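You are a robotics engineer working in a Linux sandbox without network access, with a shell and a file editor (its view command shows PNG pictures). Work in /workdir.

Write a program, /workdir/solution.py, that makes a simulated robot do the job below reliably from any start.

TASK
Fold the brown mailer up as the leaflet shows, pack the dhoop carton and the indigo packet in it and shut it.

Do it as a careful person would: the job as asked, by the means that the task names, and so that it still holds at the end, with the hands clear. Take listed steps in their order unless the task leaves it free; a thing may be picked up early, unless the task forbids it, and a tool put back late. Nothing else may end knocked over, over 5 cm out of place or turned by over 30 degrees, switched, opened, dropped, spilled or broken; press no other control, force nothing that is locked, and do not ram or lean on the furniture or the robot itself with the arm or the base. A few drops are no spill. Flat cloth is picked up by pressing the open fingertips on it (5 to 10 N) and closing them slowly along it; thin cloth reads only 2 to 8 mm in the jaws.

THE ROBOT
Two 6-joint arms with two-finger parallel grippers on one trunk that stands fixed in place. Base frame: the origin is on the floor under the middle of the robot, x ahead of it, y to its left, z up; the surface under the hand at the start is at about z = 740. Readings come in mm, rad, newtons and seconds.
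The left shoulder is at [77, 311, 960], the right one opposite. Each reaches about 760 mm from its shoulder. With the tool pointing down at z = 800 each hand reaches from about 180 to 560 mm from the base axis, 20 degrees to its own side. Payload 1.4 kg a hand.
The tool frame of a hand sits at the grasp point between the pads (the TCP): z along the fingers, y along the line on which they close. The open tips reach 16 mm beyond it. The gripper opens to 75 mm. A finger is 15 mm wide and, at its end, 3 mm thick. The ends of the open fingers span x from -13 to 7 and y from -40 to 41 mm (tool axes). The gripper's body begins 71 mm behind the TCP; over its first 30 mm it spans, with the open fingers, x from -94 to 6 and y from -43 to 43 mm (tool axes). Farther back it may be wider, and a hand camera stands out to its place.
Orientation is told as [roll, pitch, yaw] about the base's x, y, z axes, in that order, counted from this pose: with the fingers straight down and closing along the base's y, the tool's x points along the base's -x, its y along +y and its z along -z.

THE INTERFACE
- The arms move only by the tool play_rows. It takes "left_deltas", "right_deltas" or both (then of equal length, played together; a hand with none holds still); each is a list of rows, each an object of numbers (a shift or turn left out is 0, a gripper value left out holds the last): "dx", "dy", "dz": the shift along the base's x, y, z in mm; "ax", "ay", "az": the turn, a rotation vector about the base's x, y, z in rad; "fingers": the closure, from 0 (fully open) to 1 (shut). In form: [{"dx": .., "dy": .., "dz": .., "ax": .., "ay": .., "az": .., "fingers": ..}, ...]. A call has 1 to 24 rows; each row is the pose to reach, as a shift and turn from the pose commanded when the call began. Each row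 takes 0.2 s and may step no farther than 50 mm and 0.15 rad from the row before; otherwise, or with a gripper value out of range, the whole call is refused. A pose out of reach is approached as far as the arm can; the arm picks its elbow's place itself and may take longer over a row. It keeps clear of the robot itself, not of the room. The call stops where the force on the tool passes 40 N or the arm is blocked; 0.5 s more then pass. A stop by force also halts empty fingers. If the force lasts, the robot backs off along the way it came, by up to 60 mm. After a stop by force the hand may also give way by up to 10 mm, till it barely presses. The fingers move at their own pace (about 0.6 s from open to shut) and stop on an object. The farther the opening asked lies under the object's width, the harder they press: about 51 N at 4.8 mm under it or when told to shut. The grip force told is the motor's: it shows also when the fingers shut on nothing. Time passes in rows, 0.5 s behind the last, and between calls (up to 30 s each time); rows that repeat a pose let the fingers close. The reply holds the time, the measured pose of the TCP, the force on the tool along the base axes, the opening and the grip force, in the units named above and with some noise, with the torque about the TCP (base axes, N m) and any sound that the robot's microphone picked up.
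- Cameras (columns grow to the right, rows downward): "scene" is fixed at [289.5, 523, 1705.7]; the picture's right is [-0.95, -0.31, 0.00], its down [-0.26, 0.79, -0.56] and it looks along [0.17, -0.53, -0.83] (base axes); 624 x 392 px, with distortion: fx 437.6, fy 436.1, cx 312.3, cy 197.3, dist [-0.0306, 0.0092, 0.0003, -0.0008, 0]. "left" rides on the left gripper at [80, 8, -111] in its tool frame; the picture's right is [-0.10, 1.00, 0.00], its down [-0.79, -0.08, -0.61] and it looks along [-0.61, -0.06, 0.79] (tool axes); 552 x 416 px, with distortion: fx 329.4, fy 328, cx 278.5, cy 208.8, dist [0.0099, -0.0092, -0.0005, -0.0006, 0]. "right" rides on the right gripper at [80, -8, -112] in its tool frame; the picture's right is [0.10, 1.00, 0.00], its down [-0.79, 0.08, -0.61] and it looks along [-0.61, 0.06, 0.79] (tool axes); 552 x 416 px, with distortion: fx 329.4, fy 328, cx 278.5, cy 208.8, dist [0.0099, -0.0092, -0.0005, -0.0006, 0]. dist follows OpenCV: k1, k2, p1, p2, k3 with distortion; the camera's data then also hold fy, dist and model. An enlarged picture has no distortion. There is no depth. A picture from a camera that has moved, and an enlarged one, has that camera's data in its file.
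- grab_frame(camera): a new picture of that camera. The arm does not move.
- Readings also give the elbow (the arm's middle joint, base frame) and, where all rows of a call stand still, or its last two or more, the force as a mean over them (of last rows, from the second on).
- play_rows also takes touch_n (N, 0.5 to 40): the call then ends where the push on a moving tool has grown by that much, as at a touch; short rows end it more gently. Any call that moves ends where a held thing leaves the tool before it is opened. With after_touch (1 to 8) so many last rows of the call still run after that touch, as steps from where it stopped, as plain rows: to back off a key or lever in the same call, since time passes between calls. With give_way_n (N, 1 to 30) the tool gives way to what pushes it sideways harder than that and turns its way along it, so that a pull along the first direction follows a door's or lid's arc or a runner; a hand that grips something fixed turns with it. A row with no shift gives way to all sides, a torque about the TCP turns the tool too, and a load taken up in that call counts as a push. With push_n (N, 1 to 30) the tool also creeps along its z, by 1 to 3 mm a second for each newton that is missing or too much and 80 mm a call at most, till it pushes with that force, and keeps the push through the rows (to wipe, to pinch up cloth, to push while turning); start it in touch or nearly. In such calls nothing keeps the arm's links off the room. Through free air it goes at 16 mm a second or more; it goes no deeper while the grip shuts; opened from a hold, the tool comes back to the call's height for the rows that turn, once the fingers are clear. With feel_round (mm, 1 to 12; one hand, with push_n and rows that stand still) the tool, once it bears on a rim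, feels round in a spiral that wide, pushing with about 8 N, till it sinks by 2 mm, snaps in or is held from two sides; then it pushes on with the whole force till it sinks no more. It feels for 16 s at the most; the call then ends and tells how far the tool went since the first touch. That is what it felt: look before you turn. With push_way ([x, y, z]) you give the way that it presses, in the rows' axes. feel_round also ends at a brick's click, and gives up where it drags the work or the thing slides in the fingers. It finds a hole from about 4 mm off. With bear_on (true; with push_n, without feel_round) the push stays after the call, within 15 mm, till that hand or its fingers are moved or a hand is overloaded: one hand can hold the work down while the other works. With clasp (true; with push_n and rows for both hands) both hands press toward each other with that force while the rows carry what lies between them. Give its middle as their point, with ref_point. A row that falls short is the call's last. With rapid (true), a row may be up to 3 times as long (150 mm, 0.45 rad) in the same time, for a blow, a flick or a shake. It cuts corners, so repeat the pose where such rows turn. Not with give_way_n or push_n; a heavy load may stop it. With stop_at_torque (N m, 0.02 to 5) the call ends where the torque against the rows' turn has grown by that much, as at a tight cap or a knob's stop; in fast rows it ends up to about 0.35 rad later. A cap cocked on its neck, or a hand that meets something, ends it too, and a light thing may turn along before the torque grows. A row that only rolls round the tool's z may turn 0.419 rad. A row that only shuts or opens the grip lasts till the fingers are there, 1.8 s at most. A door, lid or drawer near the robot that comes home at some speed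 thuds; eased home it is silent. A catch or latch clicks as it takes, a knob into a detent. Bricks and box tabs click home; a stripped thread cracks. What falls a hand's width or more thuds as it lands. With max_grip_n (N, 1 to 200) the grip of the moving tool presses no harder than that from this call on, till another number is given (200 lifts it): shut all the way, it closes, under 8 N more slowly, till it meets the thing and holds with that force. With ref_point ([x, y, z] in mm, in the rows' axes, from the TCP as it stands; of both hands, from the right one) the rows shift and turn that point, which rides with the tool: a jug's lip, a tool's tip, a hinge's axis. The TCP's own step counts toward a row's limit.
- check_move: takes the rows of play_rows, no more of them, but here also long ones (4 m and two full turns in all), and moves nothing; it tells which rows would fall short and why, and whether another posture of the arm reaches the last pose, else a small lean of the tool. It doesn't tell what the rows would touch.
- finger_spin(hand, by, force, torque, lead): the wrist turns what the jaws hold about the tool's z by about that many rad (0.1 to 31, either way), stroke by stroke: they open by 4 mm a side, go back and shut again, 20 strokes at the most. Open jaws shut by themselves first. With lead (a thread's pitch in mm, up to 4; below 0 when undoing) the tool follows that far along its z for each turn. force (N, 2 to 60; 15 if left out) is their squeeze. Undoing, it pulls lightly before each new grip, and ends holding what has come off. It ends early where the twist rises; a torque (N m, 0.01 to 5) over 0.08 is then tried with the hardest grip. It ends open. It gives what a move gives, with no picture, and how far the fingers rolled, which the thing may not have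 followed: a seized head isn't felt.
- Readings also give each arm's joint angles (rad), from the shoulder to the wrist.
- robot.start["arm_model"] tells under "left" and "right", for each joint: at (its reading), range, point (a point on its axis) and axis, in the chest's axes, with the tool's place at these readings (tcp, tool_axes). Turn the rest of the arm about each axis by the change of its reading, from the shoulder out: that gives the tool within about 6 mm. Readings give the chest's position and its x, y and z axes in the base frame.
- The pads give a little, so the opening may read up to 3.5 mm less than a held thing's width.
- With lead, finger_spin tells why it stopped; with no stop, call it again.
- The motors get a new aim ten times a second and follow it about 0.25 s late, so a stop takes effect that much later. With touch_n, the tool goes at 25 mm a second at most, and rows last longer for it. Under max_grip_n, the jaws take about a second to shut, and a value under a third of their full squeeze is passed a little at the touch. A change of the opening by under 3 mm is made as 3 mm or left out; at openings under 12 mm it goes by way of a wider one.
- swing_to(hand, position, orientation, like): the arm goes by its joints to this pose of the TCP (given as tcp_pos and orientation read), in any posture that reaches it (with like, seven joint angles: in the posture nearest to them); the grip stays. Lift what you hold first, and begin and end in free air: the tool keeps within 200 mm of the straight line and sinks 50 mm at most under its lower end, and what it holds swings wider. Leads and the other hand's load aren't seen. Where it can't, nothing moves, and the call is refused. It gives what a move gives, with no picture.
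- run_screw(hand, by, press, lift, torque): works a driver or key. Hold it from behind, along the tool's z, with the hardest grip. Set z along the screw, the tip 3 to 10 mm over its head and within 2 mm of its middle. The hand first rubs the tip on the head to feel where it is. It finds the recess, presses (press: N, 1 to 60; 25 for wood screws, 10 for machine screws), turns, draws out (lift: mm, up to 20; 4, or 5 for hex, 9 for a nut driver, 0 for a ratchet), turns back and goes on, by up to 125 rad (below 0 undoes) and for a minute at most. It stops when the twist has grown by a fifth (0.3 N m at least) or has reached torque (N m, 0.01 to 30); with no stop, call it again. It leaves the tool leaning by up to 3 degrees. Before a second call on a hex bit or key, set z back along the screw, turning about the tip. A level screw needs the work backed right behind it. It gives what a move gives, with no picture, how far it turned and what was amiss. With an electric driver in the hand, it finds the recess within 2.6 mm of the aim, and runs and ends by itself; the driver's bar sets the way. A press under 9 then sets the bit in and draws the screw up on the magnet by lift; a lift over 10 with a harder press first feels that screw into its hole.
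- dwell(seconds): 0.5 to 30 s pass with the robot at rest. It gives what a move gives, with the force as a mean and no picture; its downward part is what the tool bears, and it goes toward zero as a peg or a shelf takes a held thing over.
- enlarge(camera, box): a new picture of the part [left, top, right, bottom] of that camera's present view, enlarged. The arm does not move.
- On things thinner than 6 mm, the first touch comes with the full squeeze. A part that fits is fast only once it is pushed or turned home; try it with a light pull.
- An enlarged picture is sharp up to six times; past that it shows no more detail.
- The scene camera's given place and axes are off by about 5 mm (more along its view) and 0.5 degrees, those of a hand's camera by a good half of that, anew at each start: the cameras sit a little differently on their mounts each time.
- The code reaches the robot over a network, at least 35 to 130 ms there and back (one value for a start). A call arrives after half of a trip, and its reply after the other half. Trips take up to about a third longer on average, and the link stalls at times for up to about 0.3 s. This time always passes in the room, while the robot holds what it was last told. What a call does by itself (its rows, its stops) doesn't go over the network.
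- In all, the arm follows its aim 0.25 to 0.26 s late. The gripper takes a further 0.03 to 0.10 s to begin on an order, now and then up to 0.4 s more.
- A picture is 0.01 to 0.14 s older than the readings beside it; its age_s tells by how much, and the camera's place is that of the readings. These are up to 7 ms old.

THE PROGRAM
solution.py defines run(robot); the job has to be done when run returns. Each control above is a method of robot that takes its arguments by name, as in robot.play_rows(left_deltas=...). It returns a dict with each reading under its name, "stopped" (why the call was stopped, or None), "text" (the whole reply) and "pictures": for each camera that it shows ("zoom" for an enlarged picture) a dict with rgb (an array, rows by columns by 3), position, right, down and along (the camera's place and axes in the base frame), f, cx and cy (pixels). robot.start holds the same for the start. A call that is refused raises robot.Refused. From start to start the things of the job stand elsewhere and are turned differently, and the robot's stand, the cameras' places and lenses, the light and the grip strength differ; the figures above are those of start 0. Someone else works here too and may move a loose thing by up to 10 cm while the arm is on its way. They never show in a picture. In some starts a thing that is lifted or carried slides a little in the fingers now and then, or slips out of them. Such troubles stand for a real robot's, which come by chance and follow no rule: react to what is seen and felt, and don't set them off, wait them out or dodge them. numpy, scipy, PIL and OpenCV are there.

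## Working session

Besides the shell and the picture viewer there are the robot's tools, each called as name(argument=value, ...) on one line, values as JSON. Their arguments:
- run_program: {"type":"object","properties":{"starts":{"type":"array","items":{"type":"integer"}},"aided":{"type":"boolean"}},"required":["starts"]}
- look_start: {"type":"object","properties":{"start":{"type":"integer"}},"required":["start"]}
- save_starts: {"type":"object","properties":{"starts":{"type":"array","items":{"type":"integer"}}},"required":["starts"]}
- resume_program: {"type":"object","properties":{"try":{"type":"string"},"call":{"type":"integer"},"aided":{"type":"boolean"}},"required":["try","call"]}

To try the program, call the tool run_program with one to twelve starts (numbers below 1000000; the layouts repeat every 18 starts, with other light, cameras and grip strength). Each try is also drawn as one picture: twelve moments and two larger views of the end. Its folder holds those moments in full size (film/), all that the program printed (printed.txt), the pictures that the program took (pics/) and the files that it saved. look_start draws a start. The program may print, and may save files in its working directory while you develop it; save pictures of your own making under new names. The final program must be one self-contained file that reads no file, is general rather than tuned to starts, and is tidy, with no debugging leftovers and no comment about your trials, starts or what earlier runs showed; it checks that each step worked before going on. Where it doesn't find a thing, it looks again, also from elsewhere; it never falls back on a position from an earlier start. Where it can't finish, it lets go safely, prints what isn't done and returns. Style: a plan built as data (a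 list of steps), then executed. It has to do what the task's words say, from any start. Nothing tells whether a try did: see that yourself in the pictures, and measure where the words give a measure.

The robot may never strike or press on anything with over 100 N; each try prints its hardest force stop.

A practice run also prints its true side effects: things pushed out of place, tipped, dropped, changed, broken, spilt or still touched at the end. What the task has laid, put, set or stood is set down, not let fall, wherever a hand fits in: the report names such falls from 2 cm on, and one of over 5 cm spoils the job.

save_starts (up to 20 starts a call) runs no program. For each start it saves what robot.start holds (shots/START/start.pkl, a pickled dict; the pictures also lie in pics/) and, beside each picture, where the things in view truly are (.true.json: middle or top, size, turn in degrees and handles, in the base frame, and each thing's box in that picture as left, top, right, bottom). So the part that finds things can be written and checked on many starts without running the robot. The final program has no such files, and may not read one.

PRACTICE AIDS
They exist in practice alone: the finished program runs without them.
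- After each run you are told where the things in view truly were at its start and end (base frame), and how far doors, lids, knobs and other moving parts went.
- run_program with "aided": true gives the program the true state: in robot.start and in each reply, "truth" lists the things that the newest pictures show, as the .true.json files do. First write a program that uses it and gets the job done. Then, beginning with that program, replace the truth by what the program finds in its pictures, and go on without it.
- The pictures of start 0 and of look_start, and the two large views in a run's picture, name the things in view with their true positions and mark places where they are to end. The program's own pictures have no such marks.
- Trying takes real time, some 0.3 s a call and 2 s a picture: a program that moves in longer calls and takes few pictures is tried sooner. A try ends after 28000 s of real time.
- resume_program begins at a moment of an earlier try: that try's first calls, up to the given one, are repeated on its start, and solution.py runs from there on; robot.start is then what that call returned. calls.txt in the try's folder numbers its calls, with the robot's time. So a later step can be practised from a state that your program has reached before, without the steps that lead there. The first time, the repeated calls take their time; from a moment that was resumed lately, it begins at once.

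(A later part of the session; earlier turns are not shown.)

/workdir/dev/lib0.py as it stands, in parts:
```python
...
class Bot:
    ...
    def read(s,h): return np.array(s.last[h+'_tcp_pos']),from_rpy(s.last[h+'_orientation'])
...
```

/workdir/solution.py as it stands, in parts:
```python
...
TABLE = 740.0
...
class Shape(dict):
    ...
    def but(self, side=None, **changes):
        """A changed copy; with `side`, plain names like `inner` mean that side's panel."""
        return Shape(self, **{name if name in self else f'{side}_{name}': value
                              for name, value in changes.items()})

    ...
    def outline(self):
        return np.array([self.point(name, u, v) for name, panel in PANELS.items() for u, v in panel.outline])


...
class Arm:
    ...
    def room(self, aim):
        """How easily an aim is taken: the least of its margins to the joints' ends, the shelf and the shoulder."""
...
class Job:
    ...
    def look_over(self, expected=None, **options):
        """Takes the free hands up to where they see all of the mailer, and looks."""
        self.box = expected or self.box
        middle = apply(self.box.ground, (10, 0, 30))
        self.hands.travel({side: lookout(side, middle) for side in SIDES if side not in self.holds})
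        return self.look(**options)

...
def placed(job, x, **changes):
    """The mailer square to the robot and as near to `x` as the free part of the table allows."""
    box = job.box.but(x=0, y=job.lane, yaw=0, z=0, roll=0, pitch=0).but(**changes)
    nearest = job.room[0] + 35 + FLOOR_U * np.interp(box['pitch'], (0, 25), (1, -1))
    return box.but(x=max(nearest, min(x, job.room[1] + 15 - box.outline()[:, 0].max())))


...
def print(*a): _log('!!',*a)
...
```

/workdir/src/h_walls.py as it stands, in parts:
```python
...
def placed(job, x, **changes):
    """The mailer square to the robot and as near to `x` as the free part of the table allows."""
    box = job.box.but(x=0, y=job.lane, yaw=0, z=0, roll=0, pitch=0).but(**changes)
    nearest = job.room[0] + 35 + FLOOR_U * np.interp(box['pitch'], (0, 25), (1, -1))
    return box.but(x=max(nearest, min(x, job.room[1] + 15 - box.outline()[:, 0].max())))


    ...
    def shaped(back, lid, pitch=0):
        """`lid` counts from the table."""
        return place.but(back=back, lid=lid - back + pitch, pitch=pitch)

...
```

```bash
cd /workdir; cat > /tmp/lean.py <<'E'
import json,numpy as np,cv2
from scipy.optimize import least_squares
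c=json.load(open('shots/11/pics/000_scene.json')); print({k:v for k,v in c.items() if k!='rgb'})
R=np.array([c['right'],c['down'],c['along']]); P=np.array(c['position'])
K=np.array([[c['f'],0,c['cx']],[0,c.get('fy',c['f']),c['cy']],[0,0,1]])
def ray(p):
    n=cv2.undistortPoints(np.array([[p]],float),K,np.array(c['dist']))[0,0]; return R.T@np.array([*n,1])
def onz(p,z): r=ray(p); return P+r*(z-P[2])/r[2]
a,b=onz((190,285),741),onz((265,165),741); print(a,b,np.linalg.norm(a-b))
d=(b-a)/np.linalg.norm(b-a)
for base,p in((a,(78,170)),(b,(199,68))):
    r=ray(p); t=((base-P)@d)/(r@d); q=P+r*t; print(q,q-base,np.degrees(np.arctan2(np.hypot(*(q-base)[:2]),(q-base)[2])))
E
python3 /tmp/lean.py; ./short_log 094_start47 0 30 | cut -c1-200; diff <(sed -n '/^def fold_back_wall/,/^def fold_ear/p' runs/094_start35/solution.py) <(sed -n '/^def fold_back_wall/,/^def fold_ear/p' src/h_walls.py)
```

```text
{'position': [141.6, 580.7, 1403.4], 'right': [-0.9156, -0.4022, 0.0], 'down': [-0.2493, 0.5676, -0.7846], 'along': [0.3156, -0.7184, -0.62], 'f': 429.8, 'cx': 312.3, 'cy': 197.3, 'fy': 428.4, 'dist': [-0.0306, 0.0092, 0.0003, -0.0008, 0], 'model': 'radial', 'age_s': 0.028}
[587.38827159 167.60495089 741.        ] [ 655.62738044 -266.10596693  741.        ] 439.0463941463011
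[747.61399116 192.81450838 989.74029966] [160.22571957  25.20955749 248.74029966] 33.10728037906206
[ 806.62272261 -242.34869644 1002.31241763] [150.99534218  23.75727049 261.31241763] 30.325201715123875
== find the blank call 0 t=0 real 0
 cal 17 [3.0, 2.2, 1.2, 2.2, 2.3, 4.2, 1.3, 2.9, 2.3, 2.6, 1.6, 1.0, 1.9, 3.3, 2.5, 1.1, 1.5] {'left': [-0.0, 0.4, 0.5, -0.8, 0.7, -0.1], 'right': [-0
== see that the dhoop carton is out of the way call 38 t=63 real 74
 item 40 find_in_view dhoop 388,209 y-110 true [391.0, 204.0, 749.0] y-109.0 t0
 item 48 find_in_view dhoop 392,207 y71 true [391.0, 204.0, 749.0] y-109.0 t0
 item 61 find_in_view dhoop 480,206 y71 true [481.0, 202.0, 749.0] y-109.0 t0
== see that the indigo packet is out of the way call 61 t=100 real 110
 item 63 find_in_view indig 534,-334 y-0 true [533.0, -332.0, 751.0] y0.0 t0
== raise the side flaps call 63 t=102 real 112
 look 66 raise_side_flaps q0.95 err[0.1 -0.6 -0.1] 274,-99,-0 y15.2 
 look 69 raise_side_flaps q0.78 err[-0.9 -0.4 -0.2] 274,-99,-0 y15.2 
 look 76 raise_side_flaps q0.94 err[0.1 -0.3 -0.3] 267,-96,0 y16.8 li=11 ri=29
== bring the blank to the work place call 76 t=119 real 138
 look 85 bring_to_place q0.91 err[0.0 0.1 -0.4] 292,-60,-0 y1.0 lt=2 li=28(+7) rt=2 ri=29(+7)
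== crease the back wall call 85 t=134 real 168
   spy wait 205,-49,2 y0.6 p65 lo=-4 lt=10 li=60 ro=-4 rt=8 ri=61
== fold up the front wall call 92 t=157 real 225
   spy wait 329,-52,2 y-1.3 p1 r1 F=140 B=30 lo=-2 lt=2 li=33 rt=7 ri=59
 look 107 fold_front_wall q0.70 err[-0.2 2.4 -0.3] 327,-52,-0 y-0.1 F=83 B=30 lt=2 li=33(+4) rt=7(-7) ri=59(+10)
== fold up the back wall call 107 t=195 real 313
   spy wait 285,-22,0 y4.6 p34 B=34 lt=2 li=33 ri=30
 look 124 fold_back_wall q0.82 err[0.9 0.2 -0.2] 333,-47,-0 y3.0 li=33(+7) ri=30(+3)
!! fold up the back wall: it did not work
 look 131 take_stock q0.79 err[-0.0 -0.5 -0.1] 333,-47,0 y3.0 F=82 lo=0(+3) lt=2 li=33 ri=30
!! fold up the back wall: the left hand holds 5.7 mm
  >> 144 play_once right hand out of reach, approached as far as the arm can: row 6 (row 6: the arm would meet the robot's body; short by 13.0 mm and 
 look 151 take_stock q0.61 err[1.1 -0.4 -0.1] 267,-22,0 y20.5 F=82 B=40(+3) lo=0(+3) ro=-0(+5) rt=2(-27) ri=38(+19)
  >> 157 play_once right hand out of reach, approached as far as the arm can: row 8 (row 8: joint 3 at its end (1 is at the shoulder); short by 15.0 m
!! fold up the back wall: the right hand could not get to its aim
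  >> 163 play_once right hand out of reach, approached as far as the arm can: row 1 (row 1: joint 3 at its end (1 is at the shoulder); short by 10.0 m
13c13
<         return placed(job, 385, back=back, lid=lid - back + pitch, pitch=pitch)
---
>         return place.but(back=back, lid=lid - back + pitch, pitch=pitch)
19c19
<     hold_for_tipping(job, ['right'])
---
>     hold_for_tipping(job, SIDES)
21,23c21,24
<     job.carry([placed(job, 385)], step=12)
<     hands.travel({'left': over(job.box, (0, 220, 220), hand_turn('left', 30, 0, -40), 71, contact=(0, 0, TIP))})
<     job.carry([placed(job, 385, pitch=pitch) for pitch in (tip / 2, tip)], down=1, step=20)
---
>     job.carry([placed(job, 385, pitch=tip * share) for share in (0, 0.5, 1)], down=1, step=15)
>     job.let_flaps_go(['left'])
>     place = job.box
>     hands.travel({'left': over(place, (0, 220, 220), hand_turn('left', 30, 0, -40), 71, contact=(0, 0, TIP))}, rest=0)
27,30c28,30
<     shapes = [shaped(back + (max(back, 76) - back) * share, 68 + 16 * share, tip * (1 - share))
<               for share in np.linspace(0, 1, 4)]
<     hands.move({'left': [replace(by_wing(box), force=-0.5 * Z) for box in shapes],
<                 'right': [job.held(box, 'right', 1) for box in shapes]})
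---
>     # Pressed down before the back wall stands, the lid would fold instead: so the floor stays a little tipped.
>     shapes = [shaped(*each) for each in np.linspace((back, 68, tip), (90, 88, -8), 4)]
>     hands.move({'left': [by_wing(box) for box in shapes], 'right': [job.held(box, 'right', 1) for box in shapes]})
32a33
>     place = job.box
34c35
<                          for back, lid, down in ((90, 99, 1.5), (105, 113, 2.5), (120, 123, 3))]})
---
>                          for back, lid, down in ((105, 95, 1.5), (114, 111, 2.5), (124, 123, 3))]})
41c42
<     job.look_over(job.box.but(back=80, lid=-36, left_back_ear=-8, right_back_ear=-8))
---
>     job.look_over(shaped(80, 44).but(left_back_ear=-8, right_back_ear=-8), others=[shaped(30, 75)])
```

```bash
cd /workdir; python3 - <<'E'
from PIL import Image
ims=[Image.open(f'shots/{i}/pics/000_scene.png').crop((0,0,520,392)).resize((346,261)) for i in (10,14,3,5,0,7)]
s=Image.new('RGB',(346*3,261*2))
for k,im in enumerate(ims): s.paste(im,(346*(k%3),261*(k//3)))
s.save('/tmp/s.png')
E
```

```text
(no output)
```

View /tmp/s.png

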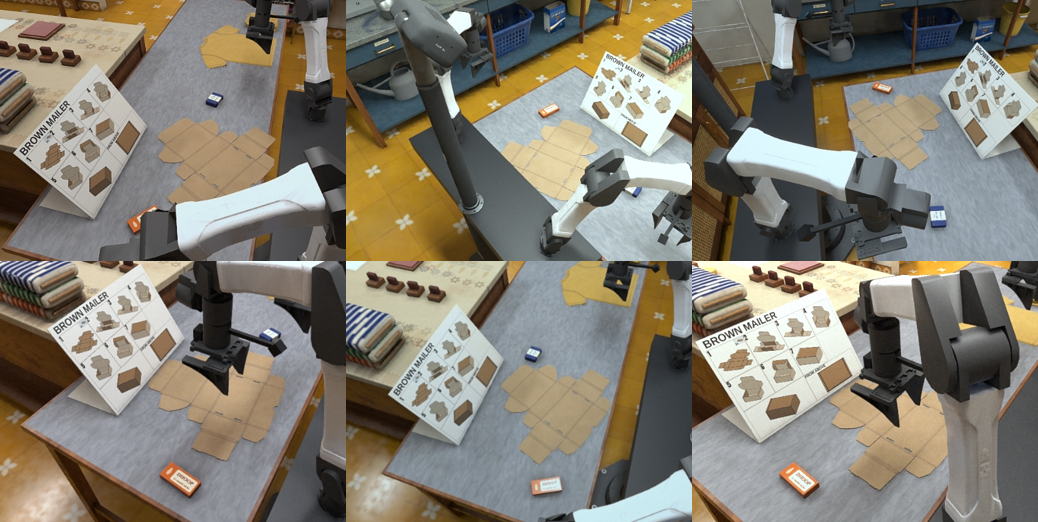

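```bash
cd /workdir; cat dev/ed.py; python3 - <<'E'
import sys; sys.path.insert(0,'dev')
from ed import *
old=open('runs/094_start35/solution.py').read()
fn=old[old.index('def fold_back_wall'):old.index('def fold_ear')]
fn=fn.replace("job.look_over(job.box.but(back=80, lid=-36, left_back_ear=-8, right_back_ear=-8))",
 "job.look_over(shaped(80, 44).but(left_back_ear=-8, right_back_ear=-8), others=[shaped(30, 75)])")
p='src/h_walls.py'; s=open(p).read()
s=s[:s.index('def fold_back_wall')]+fn+s[s.index('def fold_ear'):]
s=s.replace('''    """The mailer square to the robot and as near to `x` as the free part of the table allows."""''',
'''    """The mailer square to the robot and as near to `x` as the free part of the table allows.
    The leaflet's stand leans back, so raised panels may reach farther."""''')
s=s.replace('''    return box.but(x=max(nearest, min(x, job.room[1] + 15 - box.outline()[:, 0].max())))''',
'''    reach = ((box.outline() - TABLE * Z) @ (1, 0, -0.5)).max()
    return box.but(x=max(nearest, min(x, job.room[1] + 15 - reach)))''')
open(p,'w').write(s)
E
sed -n '/^def fold_back_wall/,/^def fold_ear/p' src/h_walls.py; ./b && OMP_NUM_THREADS=1 python3 dev/dry2.py 10 11 14 | cut -c1-200 | tail -40
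```

```text
def sub(p,a,b):
    s=open(p).read(); assert a in s,(p,a); open(p,'w').write(s.replace(a,b))
def between(p,a,b,new):
    s=open(p).read(); i=s.index(a); j=s.index(b,i+1) if b else len(s); open(p,'w').write(s[:i]+new+s[j:])
def fold_back_wall(job):
    """The left hand folds the back wall by the lid, which it also bends back out of the way."""
    hands = job.hands

    def by_wing(box, opening=0, back=0):
        aim = by_faces(box, 'left_wing', (180, 104 + back), (-cos(62), -sin(62)), (-1, 0), opening)
        if opening:     # open jaws come in steeper than the lid stands, to keep the wrist off the table
            aim.turn = about(box.ground[:3, 1], min(0, box['back'] + box['lid'] - box['pitch'] - 77)) @ aim.turn
        return aim

    def shaped(back, lid, pitch=0):
        """`lid` counts from the table."""
        return placed(job, 385, back=back, lid=lid - back + pitch, pitch=pitch)

    def pressing(back, lid, down):
        box = shaped(back, lid)
        return by_wing(box).pushing(-down * Z, box.point('back', LID_U, 70, 0))

    hold_for_tipping(job, ['right'])
    back, tip = job.box['back'], min(0, job.box['back'] + job.box['lid'] - 68)
    job.carry([placed(job, 385)], step=12)
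    hands.travel({'left': over(job.box, (0, 220, 220), hand_turn('left', 30, 0, -40), 71, contact=(0, 0, TIP))})
    job.carry([placed(job, 385, pitch=pitch) for pitch in (tip / 2, tip)], down=1, step=20)
    hands.move({'left': [by_wing(job.box, 71, back=62), by_wing(job.box, 71)]})
    hands.move({'left': [by_wing(job.box)]})
    hands.check_grip(['left'])
    shapes = [shaped(back + (max(back, 76) - back) * share, 68 + 16 * share, tip * (1 - share))
              for share in np.linspace(0, 1, 4)]
    hands.move({'left': [replace(by_wing(box), force=-0.5 * Z) for box in shapes],
                'right': [job.held(box, 'right', 1) for box in shapes]})
    job.box = shapes[-1]
    job.let_flaps_go(['right'])
    hands.move({'left': [replace(by_wing(shaped(back, lid)), force=-down * Z)
                         for back, lid, down in ((90, 99, 1.5), (105, 113, 2.5), (120, 123, 3))]})
    hands.move({'left': [pressing(*each) for each in ((132, 130, 5), (141, 132, 9), (141, 120, 14), (141, 105, 15),
                                                      (141, 88, 15), (141, 70, 15))]}, step=15)
    hands.wait(SETTING_TIME)
    hands.move({'left': [pressing(*each) for each in ((141, 85, 8), (120, 75, 3), (100, 70, 1), (90, 70, 0))]})
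    clear = by_wing(shaped(90, 70), WIDEST, back=70)
    hands.move({'left': [by_wing(shaped(90, 70), WIDEST)] * 2 + [clear, clear.shifted(vec(-50, 25, 70))]}, step=20)
    job.look_over(shaped(80, 44).but(left_back_ear=-8, right_back_ear=-8), others=[shaped(30, 75)])


def fold_ear(job, side, wall):
--- 10: 308 calls 
  see that the dhoop carton is out of the way: [put (180, 15, 0) [555. 268. 740.] 0]
  pack the dhoop carton: [put (180, 15, 0) [395.   0. 743.] 0]
  pack the indigo packet: [put (0, 15, 0) [395.   0. 761.] 0]
--- 11: 308 calls 
  see that the dhoop carton is out of the way: [put (0, 15, 0) [480. 250. 740.] 0]
  raise the side flaps: [shelf l 5]
  fold up the front wall: [hand near dhoop 14] [lim lj4 0]
  pack the dhoop carton: [put (0, 15, 0) [395.   0. 743.] 0]
  pack the indigo packet: [put (0, 15, 0) [395.   0. 761.] 0]
--- 14: 291 calls 
  raise the side flaps: [shelf l 8]
  fold up the front wall: [lim lj4 0]
  pack the dhoop carton: [put (0, 15, 0) [385.   0. 743.] 0]
  pack the indigo packet: [put (0, 15, 0) [385.   0. 761.] 0]
```

```bash
cd /workdir
./b; wc -l solution.py
```

```text
2185 solution.py
```

run_program(starts=[64,65,50,36,37,38,39,40], aided=true)

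```text
start 64: the program ran to its end; ended at 809 s after 412 calls; force stops 0; side effects: none; picture: runs/103_start64/film.png
truly, at the start (base frame, mm): brown mailer middle [333.0, -95.0, 741.0], turned -120.0 degrees; dhoop carton middle [526.0, 168.0, 749.0], turned -130.0 degrees; brown mailer inside top [337.0, -97.0, 743.0], turned -120.0 degrees; indigo packet middle [453.0, -432.0, 751.0], turned 76.0 degrees; brown mailer right lid wing middle [433.0, -276.0, 741.0], turned to 0.0 degrees (shut 90.0, open 0.0); brown mailer right back ear middle [352.0, -239.0, 741.0], turned to 0.0 degrees (shut 90.0, open 0.0); brown mailer right inner wall middle [235.0, -266.0, 741.0], turned to 0.0 degrees (shut 90.0, open 0.0); brown mailer right wall top middle [252.0, -236.0, 741.0], turned to 0.0 degrees (shut 90.0, open 0.0); brown mailer right outer wall middle [270.0, -205.0, 741.0], turned to -0.0 degrees (shut 90.0, open 0.0); brown mailer lid middle [486.0, -184.0, 741.0], turned to -0.0 degrees (shut 90.0, open 0.0); brown mailer back wall middle [411.0, -140.0, 741.0], turned to -0.0 degrees (shut 90.0, open 0.0); brown mailer tuck flap middle [559.0, -226.0, 741.0], turned to -0.0 degrees (shut 90.0, open 0.0); brown mailer right front ear middle [200.0, -151.0, 741.0], turned to -0.0 degrees (shut 90.0, open 0.0); brown mailer left lid wing middle [539.0, -92.0, 741.0], turned to 0.0 degrees (shut 90.0, open 0.0); brown mailer front wall middle [257.0, -51.0, 741.0], turned to 0.0 degrees (shut 90.0, open 0.0); brown mailer left back ear middle [467.0, -40.0, 741.0], turned to 0.0 degrees (shut 90.0, open 0.0)
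truly, at the end (base frame, mm): brown mailer middle [454.0, -9.0, 741.0], turned -83.0 degrees; brown mailer left wall top middle [443.0, 80.0, 807.0], turned to 84.9 degrees (shut 90.0, open 0.0); brown mailer right wall top middle [465.0, -98.0, 807.0], turned to 89.5 degrees (shut 90.0, open 0.0); brown mailer left lid wing middle [446.0, 67.0, 781.0], turned to 103.3 degrees (shut 90.0, open 0.0); brown mailer right lid wing middle [465.0, -85.0, 781.0], turned to 103.1 degrees (shut 90.0, open 0.0); brown mailer lid middle [454.0, -9.0, 804.0], turned to 91.3 degrees (shut 90.0, open 0.0); brown mailer right front ear middle [434.0, -102.0, 773.0], turned to 89.5 degrees (shut 90.0, open 0.0); brown mailer left inner wall middle [443.0, 77.0, 775.0], turned to 94.4 degrees (shut 90.0, open 0.0); brown mailer left outer wall middle [442.0, 84.0, 774.0], turned to 89.6 degrees (shut 90.0, open 0.0); brown mailer right inner wall middle [465.0, -95.0, 775.0], turned to 89.9 degrees (shut 90.0, open 0.0); brown mailer right outer wall middle [466.0, -102.0, 774.0], turned to 89.6 degrees (shut 90.0, open 0.0); brown mailer left front ear middle [411.0, 76.0, 773.0], turned to 89.5 degrees (shut 90.0, open 0.0); brown mailer front wall middle [398.0, -16.0, 774.0], turned to 89.3 degrees (shut 90.0, open 0.0); brown mailer tuck flap middle [401.0, -16.0, 773.0], turned to 88.3 degrees (shut 90.0, open 0.0); brown mailer back wall middle [509.0, -2.0, 774.0], turned to 91.1 degrees (shut 90.0, open 0.0); mailer leaflet middle [772.0, -6.0, 873.0], turned -90.0 degrees
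truly, parts that move: brown mailer right lid wing turns from 90 (shut) to 0 (open) degrees: 0 at the start, -2.1 to 172 on the way, 103.1 at the end; brown mailer right back ear turns from 90 (shut) to 0 (open) degrees: 0 at the start, -7.5 to 144.7 on the way, 89.5 at the end; brown mailer right inner wall turns from 90 (shut) to 0 (open) degrees: 0 at the start, 0 to 128.4 on the way, 89.9 at the end; brown mailer right wall top turns from 90 (shut) to 0 (open) degrees: 0 at the start, -1.9 to 90.8 on the way, 89.5 at the end; brown mailer right outer wall turns from 90 (shut) to 0 (open) degrees: -0 at the start, -5.4 to 90.5 on the way, 89.6 at the end; brown mailer lid turns from 90 (shut) to 0 (open) degrees: -0 at the start, -72.8 to 91.3 on the way, 91.3 at the end; brown mailer back wall turns from 90 (shut) to 0 (open) degrees: -0 at the start, -0.3 to 145 on the way, 91.1 at the end; brown mailer tuck flap turns from 90 (shut) to 0 (open) degrees: -0 at the start, -0 to 115 on the way, 88.3 at the end

start 65: the program ran to its end; ended at 879 s after 443 calls; force stops 0; side effects: none; picture: runs/103_start65/film.png
truly, at the start (base frame, mm): brown mailer middle [275.0, -99.0, 741.0], turned -75.0 degrees; dhoop carton middle [391.0, 204.0, 749.0], turned -109.0 degrees; brown mailer inside top [278.0, -98.0, 743.0], turned -75.0 degrees; indigo packet middle [533.0, -332.0, 751.0], turned 0.0 degrees; brown mailer left wall top middle [232.0, 57.0, 741.0], turned to 0.0 degrees (shut 90.0, open 0.0); brown mailer left outer wall middle [241.0, 22.0, 741.0], turned to -0.0 degrees (shut 90.0, open 0.0); brown mailer left inner wall middle [222.0, 91.0, 741.0], turned to 0.0 degrees (shut 90.0, open 0.0); brown mailer left back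 ear middle [329.0, 35.0, 741.0], turned to 0.0 degrees (shut 90.0, open 0.0); brown mailer left front ear middle [160.0, -11.0, 741.0], turned to -0.0 degrees (shut 90.0, open 0.0); brown mailer left lid wing middle [417.0, 50.0, 741.0], turned to 0.0 degrees (shut 90.0, open 0.0); brown mailer back wall middle [361.0, -75.0, 741.0], turned to -0.0 degrees (shut 90.0, open 0.0); brown mailer front wall middle [189.0, -123.0, 741.0], turned to 0.0 degrees (shut 90.0, open 0.0); brown mailer right inner wall middle [327.0, -289.0, 741.0], turned to 0.0 degrees (shut 90.0, open 0.0); brown mailer lid middle [445.0, -52.0, 741.0], turned to -0.0 degrees (shut 90.0, open 0.0); brown mailer right wall top middle [317.0, -255.0, 741.0], turned to 0.0 degrees (shut 90.0, open 0.0); brown mailer right front ear middle [220.0, -233.0, 741.0], turned to -0.0 degrees (shut 90.0, open 0.0)
truly, at the end (base frame, mm): brown mailer middle [454.0, -7.0, 741.0], turned -83.0 degrees; brown mailer left wall top middle [443.0, 82.0, 807.0], turned to 87.3 degrees (shut 90.0, open 0.0); brown mailer right wall top middle [464.0, -97.0, 807.0], turned to 89.1 degrees (shut 90.0, open 0.0); brown mailer right lid wing middle [464.0, -83.0, 781.0], turned to 103.1 degrees (shut 90.0, open 0.0); brown mailer left lid wing middle [446.0, 69.0, 781.0], turned to 103.3 degrees (shut 90.0, open 0.0); brown mailer lid middle [454.0, -7.0, 804.0], turned to 91.3 degrees (shut 90.0, open 0.0); brown mailer right front ear middle [433.0, -100.0, 773.0], turned to 89.5 degrees (shut 90.0, open 0.0); brown mailer right inner wall middle [464.0, -93.0, 775.0], turned to 90.3 degrees (shut 90.0, open 0.0); brown mailer left inner wall middle [444.0, 79.0, 775.0], turned to 92.0 degrees (shut 90.0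, open 0.0); brown mailer left outer wall middle [443.0, 86.0, 774.0], turned to 89.6 degrees (shut 90.0, open 0.0); brown mailer right outer wall middle [465.0, -100.0, 774.0], turned to 89.6 degrees (shut 90.0, open 0.0); brown mailer left front ear middle [412.0, 79.0, 773.0], turned to 89.5 degrees (shut 90.0, open 0.0); brown mailer front wall middle [397.0, -14.0, 774.0], turned to 89.2 degrees (shut 90.0, open 0.0); brown mailer tuck flap middle [400.0, -13.0, 773.0], turned to 88.3 degrees (shut 90.0, open 0.0); brown mailer back wall middle [509.0, -1.0, 774.0], turned to 91.1 degrees (shut 90.0, open 0.0); mailer leaflet middle [714.0, -17.0, 873.0], turned -82.0 degrees
truly, parts that move: brown mailer left wall top turns from 90 (shut) to 0 (open) degrees: 0 at the start, 0 to 97.3 on the way, 87.3 at the end; brown mailer left outer wall turns from 90 (shut) to 0 (open) degrees: -0 at the start, -4.7 to 90.5 on the way, 89.6 at the end; brown mailer left inner wall turns from 90 (shut) to 0 (open) degrees: 0 at the start, 0 to 107 on the way, 92 at the end; brown mailer left back ear turns from 90 (shut) to 0 (open) degrees: 0 at the start, -13.9 to 144.9 on the way, 89.5 at the end; brown mailer left front ear turns from 90 (shut) to 0 (open) degrees: -0 at the start, -6 to 144.5 on the way, 89.5 at the end; brown mailer left lid wing turns from 90 (shut) to 0 (open) degrees: 0 at the start, -1.5 to 172 on the way, 103.3 at the end; brown mailer back wall turns from 90 (shut) to 0 (open) degrees: -0 at the start, -0 to 142.8 on the way, 91.1 at the end; brown mailer front wall turns from 90 (shut) to 0 (open) degrees: 0 at the start, -1.5 to 139 on the way, 89.2 at the end

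start 50: the program ran to its end; ended at 819 s after 417 calls; force stops 0; side effects: none; picture: runs/103_start50/film.png
truly, at the start (base frame, mm): brown mailer middle [315.0, 0.0, 741.0], turned -69.0 degrees; dhoop carton middle [534.0, 259.0, 749.0], turned -6.0 degrees; brown mailer inside top [319.0, 1.0, 743.0], turned -69.0 degrees; indigo packet middle [491.0, -297.0, 751.0], turned -77.0 degrees; brown mailer left inner wall middle [245.0, 184.0, 741.0], turned to 0.0 degrees (shut 90.0, open 0.0); brown mailer right inner wall middle [386.0, -184.0, 741.0], turned to 0.0 degrees (shut 90.0, open 0.0); brown mailer right front ear middle [275.0, -139.0, 741.0], turned to -0.0 degrees (shut 90.0, open 0.0); brown mailer right wall top middle [373.0, -151.0, 741.0], turned to 0.0 degrees (shut 90.0, open 0.0); brown mailer left lid wing middle [442.0, 162.0, 741.0], turned to 0.0 degrees (shut 90.0, open 0.0); brown mailer left wall top middle [257.0, 151.0, 741.0], turned to 0.0 degrees (shut 90.0, open 0.0); brown mailer left back ear middle [356.0, 139.0, 741.0], turned to 0.0 degrees (shut 90.0, open 0.0)
truly, at the end (base frame, mm): brown mailer middle [452.0, -2.0, 741.0], turned -83.0 degrees; brown mailer left wall top middle [441.0, 87.0, 807.0], turned to 86.9 degrees (shut 90.0, open 0.0); brown mailer right wall top middle [464.0, -92.0, 807.0], turned to 89.4 degrees (shut 90.0, open 0.0); brown mailer left lid wing middle [444.0, 74.0, 781.0], turned to 103.3 degrees (shut 90.0, open 0.0); brown mailer right lid wing middle [463.0, -78.0, 781.0], turned to 103.1 degrees (shut 90.0, open 0.0); brown mailer lid middle [452.0, -2.0, 804.0], turned to 91.3 degrees (shut 90.0, open 0.0); brown mailer left inner wall middle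 [441.0, 84.0, 775.0], turned to 92.4 degrees (shut 90.0, open 0.0); brown mailer right front ear middle [432.0, -96.0, 773.0], turned to 89.5 degrees (shut 90.0, open 0.0); brown mailer left outer wall middle [440.0, 91.0, 774.0], turned to 89.6 degrees (shut 90.0, open 0.0); brown mailer left front ear middle [409.0, 83.0, 773.0], turned to 89.5 degrees (shut 90.0, open 0.0); brown mailer right inner wall middle [463.0, -88.0, 775.0], turned to 89.9 degrees (shut 90.0, open 0.0); brown mailer right outer wall middle [464.0, -95.0, 774.0], turned to 89.6 degrees (shut 90.0, open 0.0); brown mailer front wall middle [396.0, -9.0, 774.0], turned to 89.3 degrees (shut 90.0, open 0.0); brown mailer tuck flap middle [399.0, -9.0, 773.0], turned to 88.3 degrees (shut 90.0, open 0.0); brown mailer back wall middle [508.0, 5.0, 774.0], turned to 91.1 degrees (shut 90.0, open 0.0); mailer leaflet middle [769.0, -29.0, 873.0], turned -89.0 degrees
truly, parts that move: brown mailer left inner wall turns from 90 (shut) to 0 (open) degrees: 0 at the start, 0 to 104.8 on the way, 92.4 at the end; brown mailer right inner wall turns from 90 (shut) to 0 (open) degrees: 0 at the start, 0 to 105.9 on the way, 89.9 at the end; brown mailer right front ear turns from 90 (shut) to 0 (open) degrees: -0 at the start, -6.7 to 145.1 on the way, 89.5 at the end; brown mailer right wall top turns from 90 (shut) to 0 (open) degrees: 0 at the start, -0.1 to 96.6 on the way, 89.4 at the end; brown mailer left lid wing turns from 90 (shut) to 0 (open) degrees: 0 at the start, -2.4 to 172 on the way, 103.3 at the end; brown mailer left wall top turns from 90 (shut) to 0 (open) degrees: 0 at the start, -0.8 to 89.2 on the way, 86.9 at the end; brown mailer left back ear turns from 90 (shut) to 0 (open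) degrees: 0 at the start, -15.1 to 144.7 on the way, 89.5 at the end; brown mailer left outer wall turns from 90 (shut) to 0 (open) degrees: -0 at the start, -4.8 to 90.5 on the way, 89.6 at the end

start 36: the program ran to its end; ended at 856 s after 421 calls; force stops 0; side effects: none; picture: runs/103_start36/film.png
truly, at the start (base frame, mm): brown mailer middle [413.0, -31.0, 741.0], turned -110.0 degrees; dhoop carton middle [397.0, 266.0, 749.0], turned -153.0 degrees; brown mailer inside top [417.0, -32.0, 743.0], turned -110.0 degrees; indigo packet middle [637.0, -256.0, 751.0], turned -96.0 degrees; brown mailer left front ear middle [370.0, 107.0, 741.0], turned to -0.0 degrees (shut 90.0, open 0.0); brown mailer front wall middle [330.0, -1.0, 741.0], turned to 0.0 degrees (shut 90.0, open 0.0); brown mailer left outer wall middle [456.0, 87.0, 741.0], turned to -0.0 degrees (shut 90.0, open 0.0); brown mailer left wall top middle [468.0, 121.0, 741.0], turned to 0.0 degrees (shut 90.0, open 0.0); brown mailer left inner wall middle [480.0, 154.0, 741.0], turned to 0.0 degrees (shut 90.0, open 0.0); brown mailer right front ear middle [291.0, -109.0, 741.0], turned to -0.0 degrees (shut 90.0, open 0.0); brown mailer left back ear middle [535.0, 47.0, 741.0], turned to 0.0 degrees (shut 90.0, open 0.0); brown mailer back wall middle [497.0, -62.0, 741.0], turned to -0.0 degrees (shut 90.0, open 0.0); brown mailer right outer wall middle [370.0, -149.0, 741.0], turned to -0.0 degrees (shut 90.0, open 0.0); brown mailer right inner wall middle [345.0, -216.0, 741.0], turned to 0.0 degrees (shut 90.0, open 0.0); brown mailer right wall top middle [358.0, -183.0, 741.0], turned to 0.0 degrees (shut 90.0, open 0.0); brown mailer right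 back ear middle [456.0, -169.0, 741.0], turned to 0.0 degrees (shut 90.0, open 0.0)
truly, at the end (base frame, mm): brown mailer middle [454.0, -7.0, 741.0], turned -82.0 degrees; brown mailer left wall top middle [442.0, 82.0, 807.0], turned to 88.6 degrees (shut 90.0, open 0.0); brown mailer right wall top middle [467.0, -96.0, 807.0], turned to 89.2 degrees (shut 90.0, open 0.0); brown mailer left lid wing middle [445.0, 69.0, 781.0], turned to 103.3 degrees (shut 90.0, open 0.0); brown mailer right lid wing middle [466.0, -83.0, 781.0], turned to 103.1 degrees (shut 90.0, open 0.0); brown mailer lid middle [455.0, -7.0, 804.0], turned to 91.3 degrees (shut 90.0, open 0.0); brown mailer right front ear middle [435.0, -101.0, 773.0], turned to 89.5 degrees (shut 90.0, open 0.0); brown mailer left inner wall middle [442.0, 79.0, 775.0], turned to 90.8 degrees (shut 90.0, open 0.0); brown mailer left outer wall middle [442.0, 86.0, 774.0], turned to 89.6 degrees (shut 90.0, open 0.0); brown mailer right inner wall middle [466.0, -92.0, 775.0], turned to 90.2 degrees (shut 90.0, open 0.0); brown mailer right outer wall middle [467.0, -100.0, 774.0], turned to 89.6 degrees (shut 90.0, open 0.0); brown mailer left front ear middle [410.0, 78.0, 773.0], turned to 89.5 degrees (shut 90.0, open 0.0); brown mailer front wall middle [398.0, -15.0, 774.0], turned to 89.2 degrees (shut 90.0, open 0.0); brown mailer tuck flap middle [401.0, -14.0, 773.0], turned to 88.3 degrees (shut 90.0, open 0.0); brown mailer back wall middle [510.0, 1.0, 774.0], turned to 91.1 degrees (shut 90.0, open 0.0); mailer leaflet middle [841.0, 19.0, 873.0], turned -89.0 degrees
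truly, parts that move: brown mailer left front ear turns from 90 (shut) to 0 (open) degrees: -0 at the start, -6.7 to 144.6 on the way, 89.5 at the end; brown mailer front wall turns from 90 (shut) to 0 (open) degrees: 0 at the start, -1.3 to 139.4 on the way, 89.2 at the end; brown mailer left outer wall turns from 90 (shut) to 0 (open) degrees: -0 at the start, -5.2 to 90.4 on the way, 89.6 at the end; brown mailer left wall top turns from 90 (shut) to 0 (open) degrees: 0 at the start, -0.7 to 95.9 on the way, 88.6 at the end; brown mailer left inner wall turns from 90 (shut) to 0 (open) degrees: 0 at the start, 0 to 108.5 on the way, 90.8 at the end; brown mailer right front ear turns from 90 (shut) to 0 (open) degrees: -0 at the start, -6.7 to 145.3 on the way, 89.5 at the end; brown mailer left back ear turns from 90 (shut) to 0 (open) degrees: 0 at the start, -18.1 to 144.8 on the way, 89.5 at the end; brown mailer back wall turns from 90 (shut) to 0 (open) degrees: -0 at the start, -0.4 to 144.3 on the way, 91.1 at the end

start 37: the program ran to its end; ended at 239 s after 138 calls; force stops 0; side effects: none; picture: runs/103_start37/film.png
truly, at the start (base frame, mm): brown mailer middle [332.0, 98.0, 741.0], turned -103.0 degrees; dhoop carton middle [603.0, 239.0, 749.0], turned 90.0 degrees; brown mailer inside top [336.0, 97.0, 743.0], turned -103.0 degrees; indigo packet middle [561.0, -287.0, 751.0], turned -27.0 degrees; yellow t-shirt middle [444.0, -760.0, 742.0], its own corners (two of the hem, then the upper outer ends) [[239.0, -911.0, 742.0], [240.0, -610.0, 743.0], [546.0, -530.0, 743.0], [546.0, -991.0, 743.0]], the middle of its top edge [625.0, -760.0, 742.0], 100% lying open; brown mailer left inner wall middle [377.0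, 290.0, 741.0], turned to 0.0 degrees (shut 90.0, open 0.0); brown mailer left wall top middle [369.0, 256.0, 741.0], turned to 0.0 degrees (shut 90.0, open 0.0); brown mailer left front ear middle [273.0, 231.0, 741.0], turned to -0.0 degrees (shut 90.0, open 0.0); brown mailer left outer wall middle [361.0, 221.0, 741.0], turned to -0.0 degrees (shut 90.0, open 0.0); brown mailer left back ear middle [444.0, 190.0, 741.0], turned to 0.0 degrees (shut 90.0, open 0.0)
truly, at the end (base frame, mm): brown mailer middle [338.0, 9.0, 771.0], turned -75.0 degrees; dhoop carton middle [525.0, 301.0, 749.0], turned 90.0 degrees; brown mailer inside top [342.0, 10.0, 771.0], turned -75.0 degrees; indigo packet middle [561.0, -287.0, 751.0], turned -27.0 degrees; brown mailer right front ear middle [293.0, -122.0, 815.0], turned to 0.9 degrees (shut 90.0, open 0.0); brown mailer left front ear middle [235.0, 101.0, 814.0], turned to -1.3 degrees (shut 90.0, open 0.0); brown mailer front wall middle [263.0, -11.0, 815.0], turned to -5.5 degrees (shut 90.0, open 0.0); brown mailer left outer wall middle [306.0, 131.0, 772.0], turned to 0.5 degrees (shut 90.0, open 0.0); brown mailer right outer wall middle [370.0, -113.0, 772.0], turned to 1.0 degrees (shut 90.0, open 0.0); brown mailer left inner wall middle [299.0, 196.0, 788.0], turned to 33.8 degrees (shut 90.0, open 0.0); brown mailer left wall top middle [297.0, 165.0, 772.0], turned to 1.6 degrees (shut 90.0, open 0.0); brown mailer right inner wall middle [397.0, -171.0, 791.0], turned to 36.7 degrees (shut 90.0, open 0.0); brown mailer right wall top middle [379.0, -148.0, 773.0], turned to 3.8 degrees (shut 90.0, open 0.0); brown mailer left back ear middle [385.0, 140.0, 742.0], turned to 1.0 degrees (shut 90.0, open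 0.0); brown mailer back wall middle [416.0, 29.0, 742.0], turned to 31.0 degrees (shut 90.0, open 0.0); brown mailer right back ear middle [443.0, -83.0, 742.0], turned to 1.0 degrees (shut 90.0, open 0.0)
truly, parts that move: brown mailer left inner wall turns from 90 (shut) to 0 (open) degrees: 0 at the start, 0 to 62.8 on the way, 33.8 at the end; brown mailer left wall top turns from 90 (shut) to 0 (open) degrees: 0 at the start, 0 to 12 on the way, 1.6 at the end; brown mailer left front ear turns from 90 (shut) to 0 (open) degrees: -0 at the start, -1.3 to 0.1 on the way, -1.3 at the end; brown mailer left outer wall turns from 90 (shut) to 0 (open) degrees: -0 at the start, -4.8 to 13.4 on the way, 0.5 at the end; brown mailer left back ear turns from 90 (shut) to 0 (open) degrees: 0 at the start, -0.1 to 1 on the way, 1 at the end; brown mailer back wall turns from 90 (shut) to 0 (open) degrees: -0 at the start, -0.1 to 47.3 on the way, 31 at the end; brown mailer front wall turns from 90 (shut) to 0 (open) degrees: 0 at the start, -18.7 to 0 on the way, -5.5 at the end; brown mailer right outer wall turns from 90 (shut) to 0 (open) degrees: -0 at the start, -6.4 to 13.1 on the way, 1 at the end

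start 38: the program ran to its end; ended at 821 s after 437 calls; force stops 0; side effects: none; picture: runs/103_start38/film.png
truly, at the start (base frame, mm): brown mailer middle [345.0, 46.0, 741.0], turned -83.0 degrees; dhoop carton middle [416.0, 356.0, 749.0], turned -131.0 degrees; brown mailer inside top [349.0, 46.0, 743.0], turned -83.0 degrees; indigo packet middle [522.0, -187.0, 751.0], turned -137.0 degrees; brown mailer left inner wall middle [320.0, 241.0, 741.0], turned to 0.0 degrees (shut 90.0, open 0.0); brown mailer left wall top middle [324.0, 206.0, 741.0], turned to 0.0 degrees (shut 90.0, open 0.0); brown mailer left outer wall middle [329.0, 171.0, 741.0], turned to -0.0 degrees (shut 90.0, open 0.0); brown mailer left back ear middle [417.0, 171.0, 741.0], turned to 0.0 degrees (shut 90.0, open 0.0); brown mailer left lid wing middle [506.0, 173.0, 741.0], turned to 0.0 degrees (shut 90.0, open 0.0); brown mailer left front ear middle [243.0, 149.0, 741.0], turned to -0.0 degrees (shut 90.0, open 0.0); brown mailer back wall middle [433.0, 57.0, 741.0], turned to -0.0 degrees (shut 90.0, open 0.0); brown mailer lid middle [520.0, 68.0, 741.0], turned to -0.0 degrees (shut 90.0, open 0.0); brown mailer front wall middle [257.0, 34.0, 741.0], turned to 0.0 degrees (shut 90.0, open 0.0); brown mailer tuck flap middle [603.0, 79.0, 741.0], turned to -0.0 degrees (shut 90.0, open 0.0); brown mailer right back ear middle [446.0, -57.0, 741.0], turned to 0.0 degrees (shut 90.0, open 0.0); yellow t-shirt middle [444.0, -810.0, 742.0], its own corners (two of the hem, then the upper outer ends) [[239.0, -961.0, 742.0], [240.0, -660.0, 743.0], [546.0, -580.0, 743.0], [546.0, -1041.0, 743.0]], the middle of its top edge [624.0, -810.0, 742.0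], 100% lying open
truly, at the end (base frame, mm): brown mailer middle [448.0, -6.0, 741.0], turned -84.0 degrees; brown mailer right wall top middle [457.0, -96.0, 807.0], turned to 79.9 degrees (shut 90.0, open 0.0); brown mailer left wall top middle [439.0, 84.0, 807.0], turned to 86.9 degrees (shut 90.0, open 0.0); brown mailer right lid wing middle [457.0, -82.0, 781.0], turned to 103.1 degrees (shut 90.0, open 0.0); brown mailer left lid wing middle [442.0, 70.0, 781.0], turned to 103.3 degrees (shut 90.0, open 0.0); brown mailer lid middle [449.0, -6.0, 804.0], turned to 91.3 degrees (shut 90.0, open 0.0); brown mailer right front ear middle [426.0, -99.0, 773.0], turned to 89.5 degrees (shut 90.0, open 0.0); brown mailer right inner wall middle [457.0, -92.0, 776.0], turned to 99.4 degrees (shut 90.0, open 0.0); brown mailer right outer wall middle [458.0, -99.0, 774.0], turned to 89.7 degrees (shut 90.0, open 0.0); brown mailer left inner wall middle [440.0, 80.0, 775.0], turned to 92.5 degrees (shut 90.0, open 0.0); brown mailer left outer wall middle [439.0, 87.0, 774.0], turned to 89.6 degrees (shut 90.0, open 0.0); brown mailer left front ear middle [408.0, 80.0, 773.0], turned to 89.5 degrees (shut 90.0, open 0.0); brown mailer front wall middle [392.0, -12.0, 774.0], turned to 89.3 degrees (shut 90.0, open 0.0); brown mailer tuck flap middle [395.0, -12.0, 773.0], turned to 88.3 degrees (shut 90.0, open 0.0); brown mailer back wall middle [504.0, -1.0, 774.0], turned to 91.1 degrees (shut 90.0, open 0.0); mailer leaflet middle [781.0, 30.0, 873.0], turned -94.0 degrees
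truly, parts that move: brown mailer left inner wall turns from 90 (shut) to 0 (open) degrees: 0 at the start, 0 to 111.2 on the way, 92.5 at the end; brown mailer left wall top turns from 90 (shut) to 0 (open) degrees: 0 at the start, -1.3 to 91.2 on the way, 86.9 at the end; brown mailer left outer wall turns from 90 (shut) to 0 (open) degrees: -0 at the start, -7.2 to 90.4 on the way, 89.6 at the end; brown mailer left back ear turns from 90 (shut) to 0 (open) degrees: 0 at the start, -16.6 to 144.9 on the way, 89.5 at the end; brown mailer left lid wing turns from 90 (shut) to 0 (open) degrees: 0 at the start, -2 to 172 on the way, 103.3 at the end; brown mailer left front ear turns from 90 (shut) to 0 (open) degrees: -0 at the start, -6.4 to 145.6 on the way, 89.5 at the end; brown mailer back wall turns from 90 (shut) to 0 (open) degrees: -0 at the start, -0 to 143.9 on the way, 91.1 at the end; brown mailer lid turns from 90 (shut) to 0 (open) degrees: -0 at the start, -71.3 to 91.3 on the way, 91.3 at the end

start 39: the program ran to its end; ended at 170 s after 97 calls; force stops 1, the hardest at 40 N; side effects: none; picture: runs/103_start39/film.png
truly, at the start (base frame, mm): brown mailer middle [452.0, 93.0, 741.0], turned -66.0 degrees; dhoop carton middle [499.0, 363.0, 749.0], turned -39.0 degrees; brown mailer inside top [455.0, 94.0, 743.0], turned -66.0 degrees; indigo packet middle [536.0, -344.0, 751.0], turned -102.0 degrees; brown mailer left inner wall middle [371.0, 273.0, 741.0], turned to 0.0 degrees (shut 90.0, open 0.0); brown mailer left wall top middle [386.0, 241.0, 741.0], turned to 0.0 degrees (shut 90.0, open 0.0); brown mailer left outer wall middle [400.0, 208.0, 741.0], turned to -0.0 degrees (shut 90.0, open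 0.0); brown mailer left front ear middle [325.0, 162.0, 741.0], turned to -0.0 degrees (shut 90.0, open 0.0); brown mailer left back ear middle [485.0, 234.0, 741.0], turned to 0.0 degrees (shut 90.0, open 0.0)
truly, at the end (base frame, mm): brown mailer middle [351.0, -45.0, 741.0], turned -97.0 degrees; dhoop carton middle [499.0, 363.0, 749.0], turned -39.0 degrees; brown mailer inside top [355.0, -46.0, 743.0], turned -97.0 degrees; indigo packet middle [536.0, -344.0, 751.0], turned -102.0 degrees; brown mailer left inner wall middle [373.0, 143.0, 763.0], turned to 38.3 degrees (shut 90.0, open 0.0); brown mailer right inner wall middle [327.0, -236.0, 758.0], turned to 30.1 degrees (shut 90.0, open 0.0); brown mailer right front ear middle [250.0, -149.0, 742.0], turned to 0.1 degrees (shut 90.0, open 0.0); brown mailer right wall top middle [331.0, -206.0, 742.0], turned to -0.1 degrees (shut 90.0, open 0.0); brown mailer right outer wall middle [335.0, -170.0, 742.0], turned to 0.1 degrees (shut 90.0, open 0.0); brown mailer left wall top middle [370.0, 116.0, 742.0], turned to 1.3 degrees (shut 90.0, open 0.0); brown mailer left outer wall middle [366.0, 80.0, 742.0], turned to 0.3 degrees (shut 90.0, open 0.0); brown mailer right back ear middle [421.0, -169.0, 755.0], turned to 0.5 degrees (shut 90.0, open 0.0); brown mailer left front ear middle [277.0, 80.0, 742.0], turned to 0.1 degrees (shut 90.0, open 0.0); brown mailer left back ear middle [448.0, 59.0, 755.0], turned to 1.2 degrees (shut 90.0, open 0.0); brown mailer front wall middle [262.0, -34.0, 742.0], turned to 0.5 degrees (shut 90.0, open 0.0); brown mailer right lid wing middle [502.0, -170.0, 793.0], turned to 1.0 degrees (shut 90.0, open 0.0)
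truly, parts that move: brown mailer left inner wall turns from 90 (shut) to 0 (open) degrees: 0 at the start, 0 to 74 on the way, 38.3 at the end; brown mailer left wall top turns from 90 (shut) to 0 (open) degrees: 0 at the start, -0.3 to 10.2 on the way, 1.3 at the end; brown mailer left outer wall turns from 90 (shut) to 0 (open) degrees: -0 at the start, -1.3 to 3.3 on the way, 0.3 at the end; brown mailer left front ear turns from 90 (shut) to 0 (open) degrees: -0 at the start, -0 to 0.1 on the way, 0.1 at the end; brown mailer left back ear turns from 90 (shut) to 0 (open) degrees: 0 at the start, 0 to 2.9 on the way, 1.2 at the end; brown mailer front wall turns from 90 (shut) to 0 (open) degrees: 0 at the start, 0 to 1.1 on the way, 0.5 at the end; brown mailer back wall turns from 90 (shut) to 0 (open) degrees: -0 at the start, -0.2 to 58.7 on the way, 25.4 at the end; brown mailer right front ear turns from 90 (shut) to 0 (open) degrees: -0 at the start, -0 to 0.2 on the way, 0.1 at the end

start 40: the program ran to its end; ended at 375 s after 179 calls; force stops 0; side effects: none; picture: runs/103_start40/film.png
truly, at the start (base frame, mm): brown mailer middle [353.0, 71.0, 741.0], turned -109.0 degrees; dhoop carton middle [475.0, 373.0, 749.0], turned -53.0 degrees; brown mailer inside top [357.0, 70.0, 743.0], turned -109.0 degrees; indigo packet middle [353.0, -294.0, 751.0], turned -130.0 degrees; brown mailer left outer wall middle [394.0, 190.0, 741.0], turned to -0.0 degrees (shut 90.0, open 0.0); brown mailer left front ear middle [308.0, 208.0, 741.0], turned to -0.0 degrees (shut 90.0, open 0.0); brown mailer left wall top middle [406.0, 224.0, 741.0], turned to 0.0 degrees (shut 90.0, open 0.0); brown mailer left inner wall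 middle [417.0, 258.0, 741.0], turned to 0.0 degrees (shut 90.0, open 0.0); brown mailer front wall middle [269.0, 100.0, 741.0], turned to 0.0 degrees (shut 90.0, open 0.0); brown mailer right wall top middle [301.0, -82.0, 741.0], turned to 0.0 degrees (shut 90.0, open 0.0); brown mailer right outer wall middle [312.0, -48.0, 741.0], turned to -0.0 degrees (shut 90.0, open 0.0); brown mailer right front ear middle [233.0, -9.0, 741.0], turned to -0.0 degrees (shut 90.0, open 0.0); brown mailer right inner wall middle [289.0, -115.0, 741.0], turned to 0.0 degrees (shut 90.0, open 0.0); brown mailer left back ear middle [473.0, 151.0, 741.0], turned to 0.0 degrees (shut 90.0, open 0.0); brown mailer back wall middle [437.0, 42.0, 741.0], turned to -0.0 degrees (shut 90.0, open 0.0); brown mailer right back ear middle [399.0, -66.0, 741.0], turned to 0.0 degrees (shut 90.0, open 0.0)
truly, at the end (base frame, mm): brown mailer middle [341.0, 20.0, 741.0], turned -85.0 degrees; dhoop carton middle [475.0, 373.0, 749.0], turned -53.0 degrees; brown mailer inside top [345.0, 21.0, 743.0], turned -85.0 degrees; indigo packet middle [407.0, -343.0, 751.0], turned -129.0 degrees; brown mailer tuck flap middle [463.0, 31.0, 920.0], turned to 0.0 degrees (shut 90.0, open 0.0); brown mailer left lid wing middle [445.0, 136.0, 836.0], turned to -1.2 degrees (shut 90.0, open 0.0); brown mailer right lid wing middle [463.0, -76.0, 837.0], turned to 1.2 degrees (shut 90.0, open 0.0); brown mailer lid middle [454.0, 30.0, 836.0], turned to 45.7 degrees (shut 90.0, open 0.0); brown mailer right front ear middle [290.0, -100.0, 772.0], turned to -0.9 degrees (shut 90.0, open 0.0); brown mailer left front ear middle [270.0, 129.0, 772.0], turned to -1.0 degrees (shut 90.0, open 0.0);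 brown mailer left back ear middle [411.0, 142.0, 761.0], turned to 1.0 degrees (shut 90.0, open 0.0); brown mailer right inner wall middle [358.0, -169.0, 762.0], turned to 37.0 degrees (shut 90.0, open 0.0); brown mailer right back ear middle [432.0, -87.0, 761.0], turned to 0.7 degrees (shut 90.0, open 0.0); brown mailer front wall middle [280.0, 15.0, 773.0], turned to 81.5 degrees (shut 90.0, open 0.0); brown mailer right outer wall middle [352.0, -105.0, 742.0], turned to 0.0 degrees (shut 90.0, open 0.0); brown mailer back wall middle [423.0, 27.0, 762.0], turned to 38.2 degrees (shut 90.0, open 0.0)
truly, parts that move: brown mailer left outer wall turns from 90 (shut) to 0 (open) degrees: -0 at the start, -5.9 to 4 on the way, 0.6 at the end; brown mailer left front ear turns from 90 (shut) to 0 (open) degrees: -0 at the start, -7 to -0 on the way, -1 at the end; brown mailer left wall top turns from 90 (shut) to 0 (open) degrees: 0 at the start, -0.4 to 10.8 on the way, 0.8 at the end; brown mailer left inner wall turns from 90 (shut) to 0 (open) degrees: 0 at the start, 0 to 64.3 on the way, 31 at the end; brown mailer front wall turns from 90 (shut) to 0 (open) degrees: 0 at the start, -1.3 to 139.8 on the way, 81.5 at the end; brown mailer right wall top turns from 90 (shut) to 0 (open) degrees: 0 at the start, -1.1 to 10.2 on the way, 3.8 at the end; brown mailer right outer wall turns from 90 (shut) to 0 (open) degrees: -0 at the start, -6 to 2.4 on the way, 0 at the end; brown mailer right front ear turns from 90 (shut) to 0 (open) degrees: -0 at the start, -7 to 0.1 on the way, -0.9 at the end
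```

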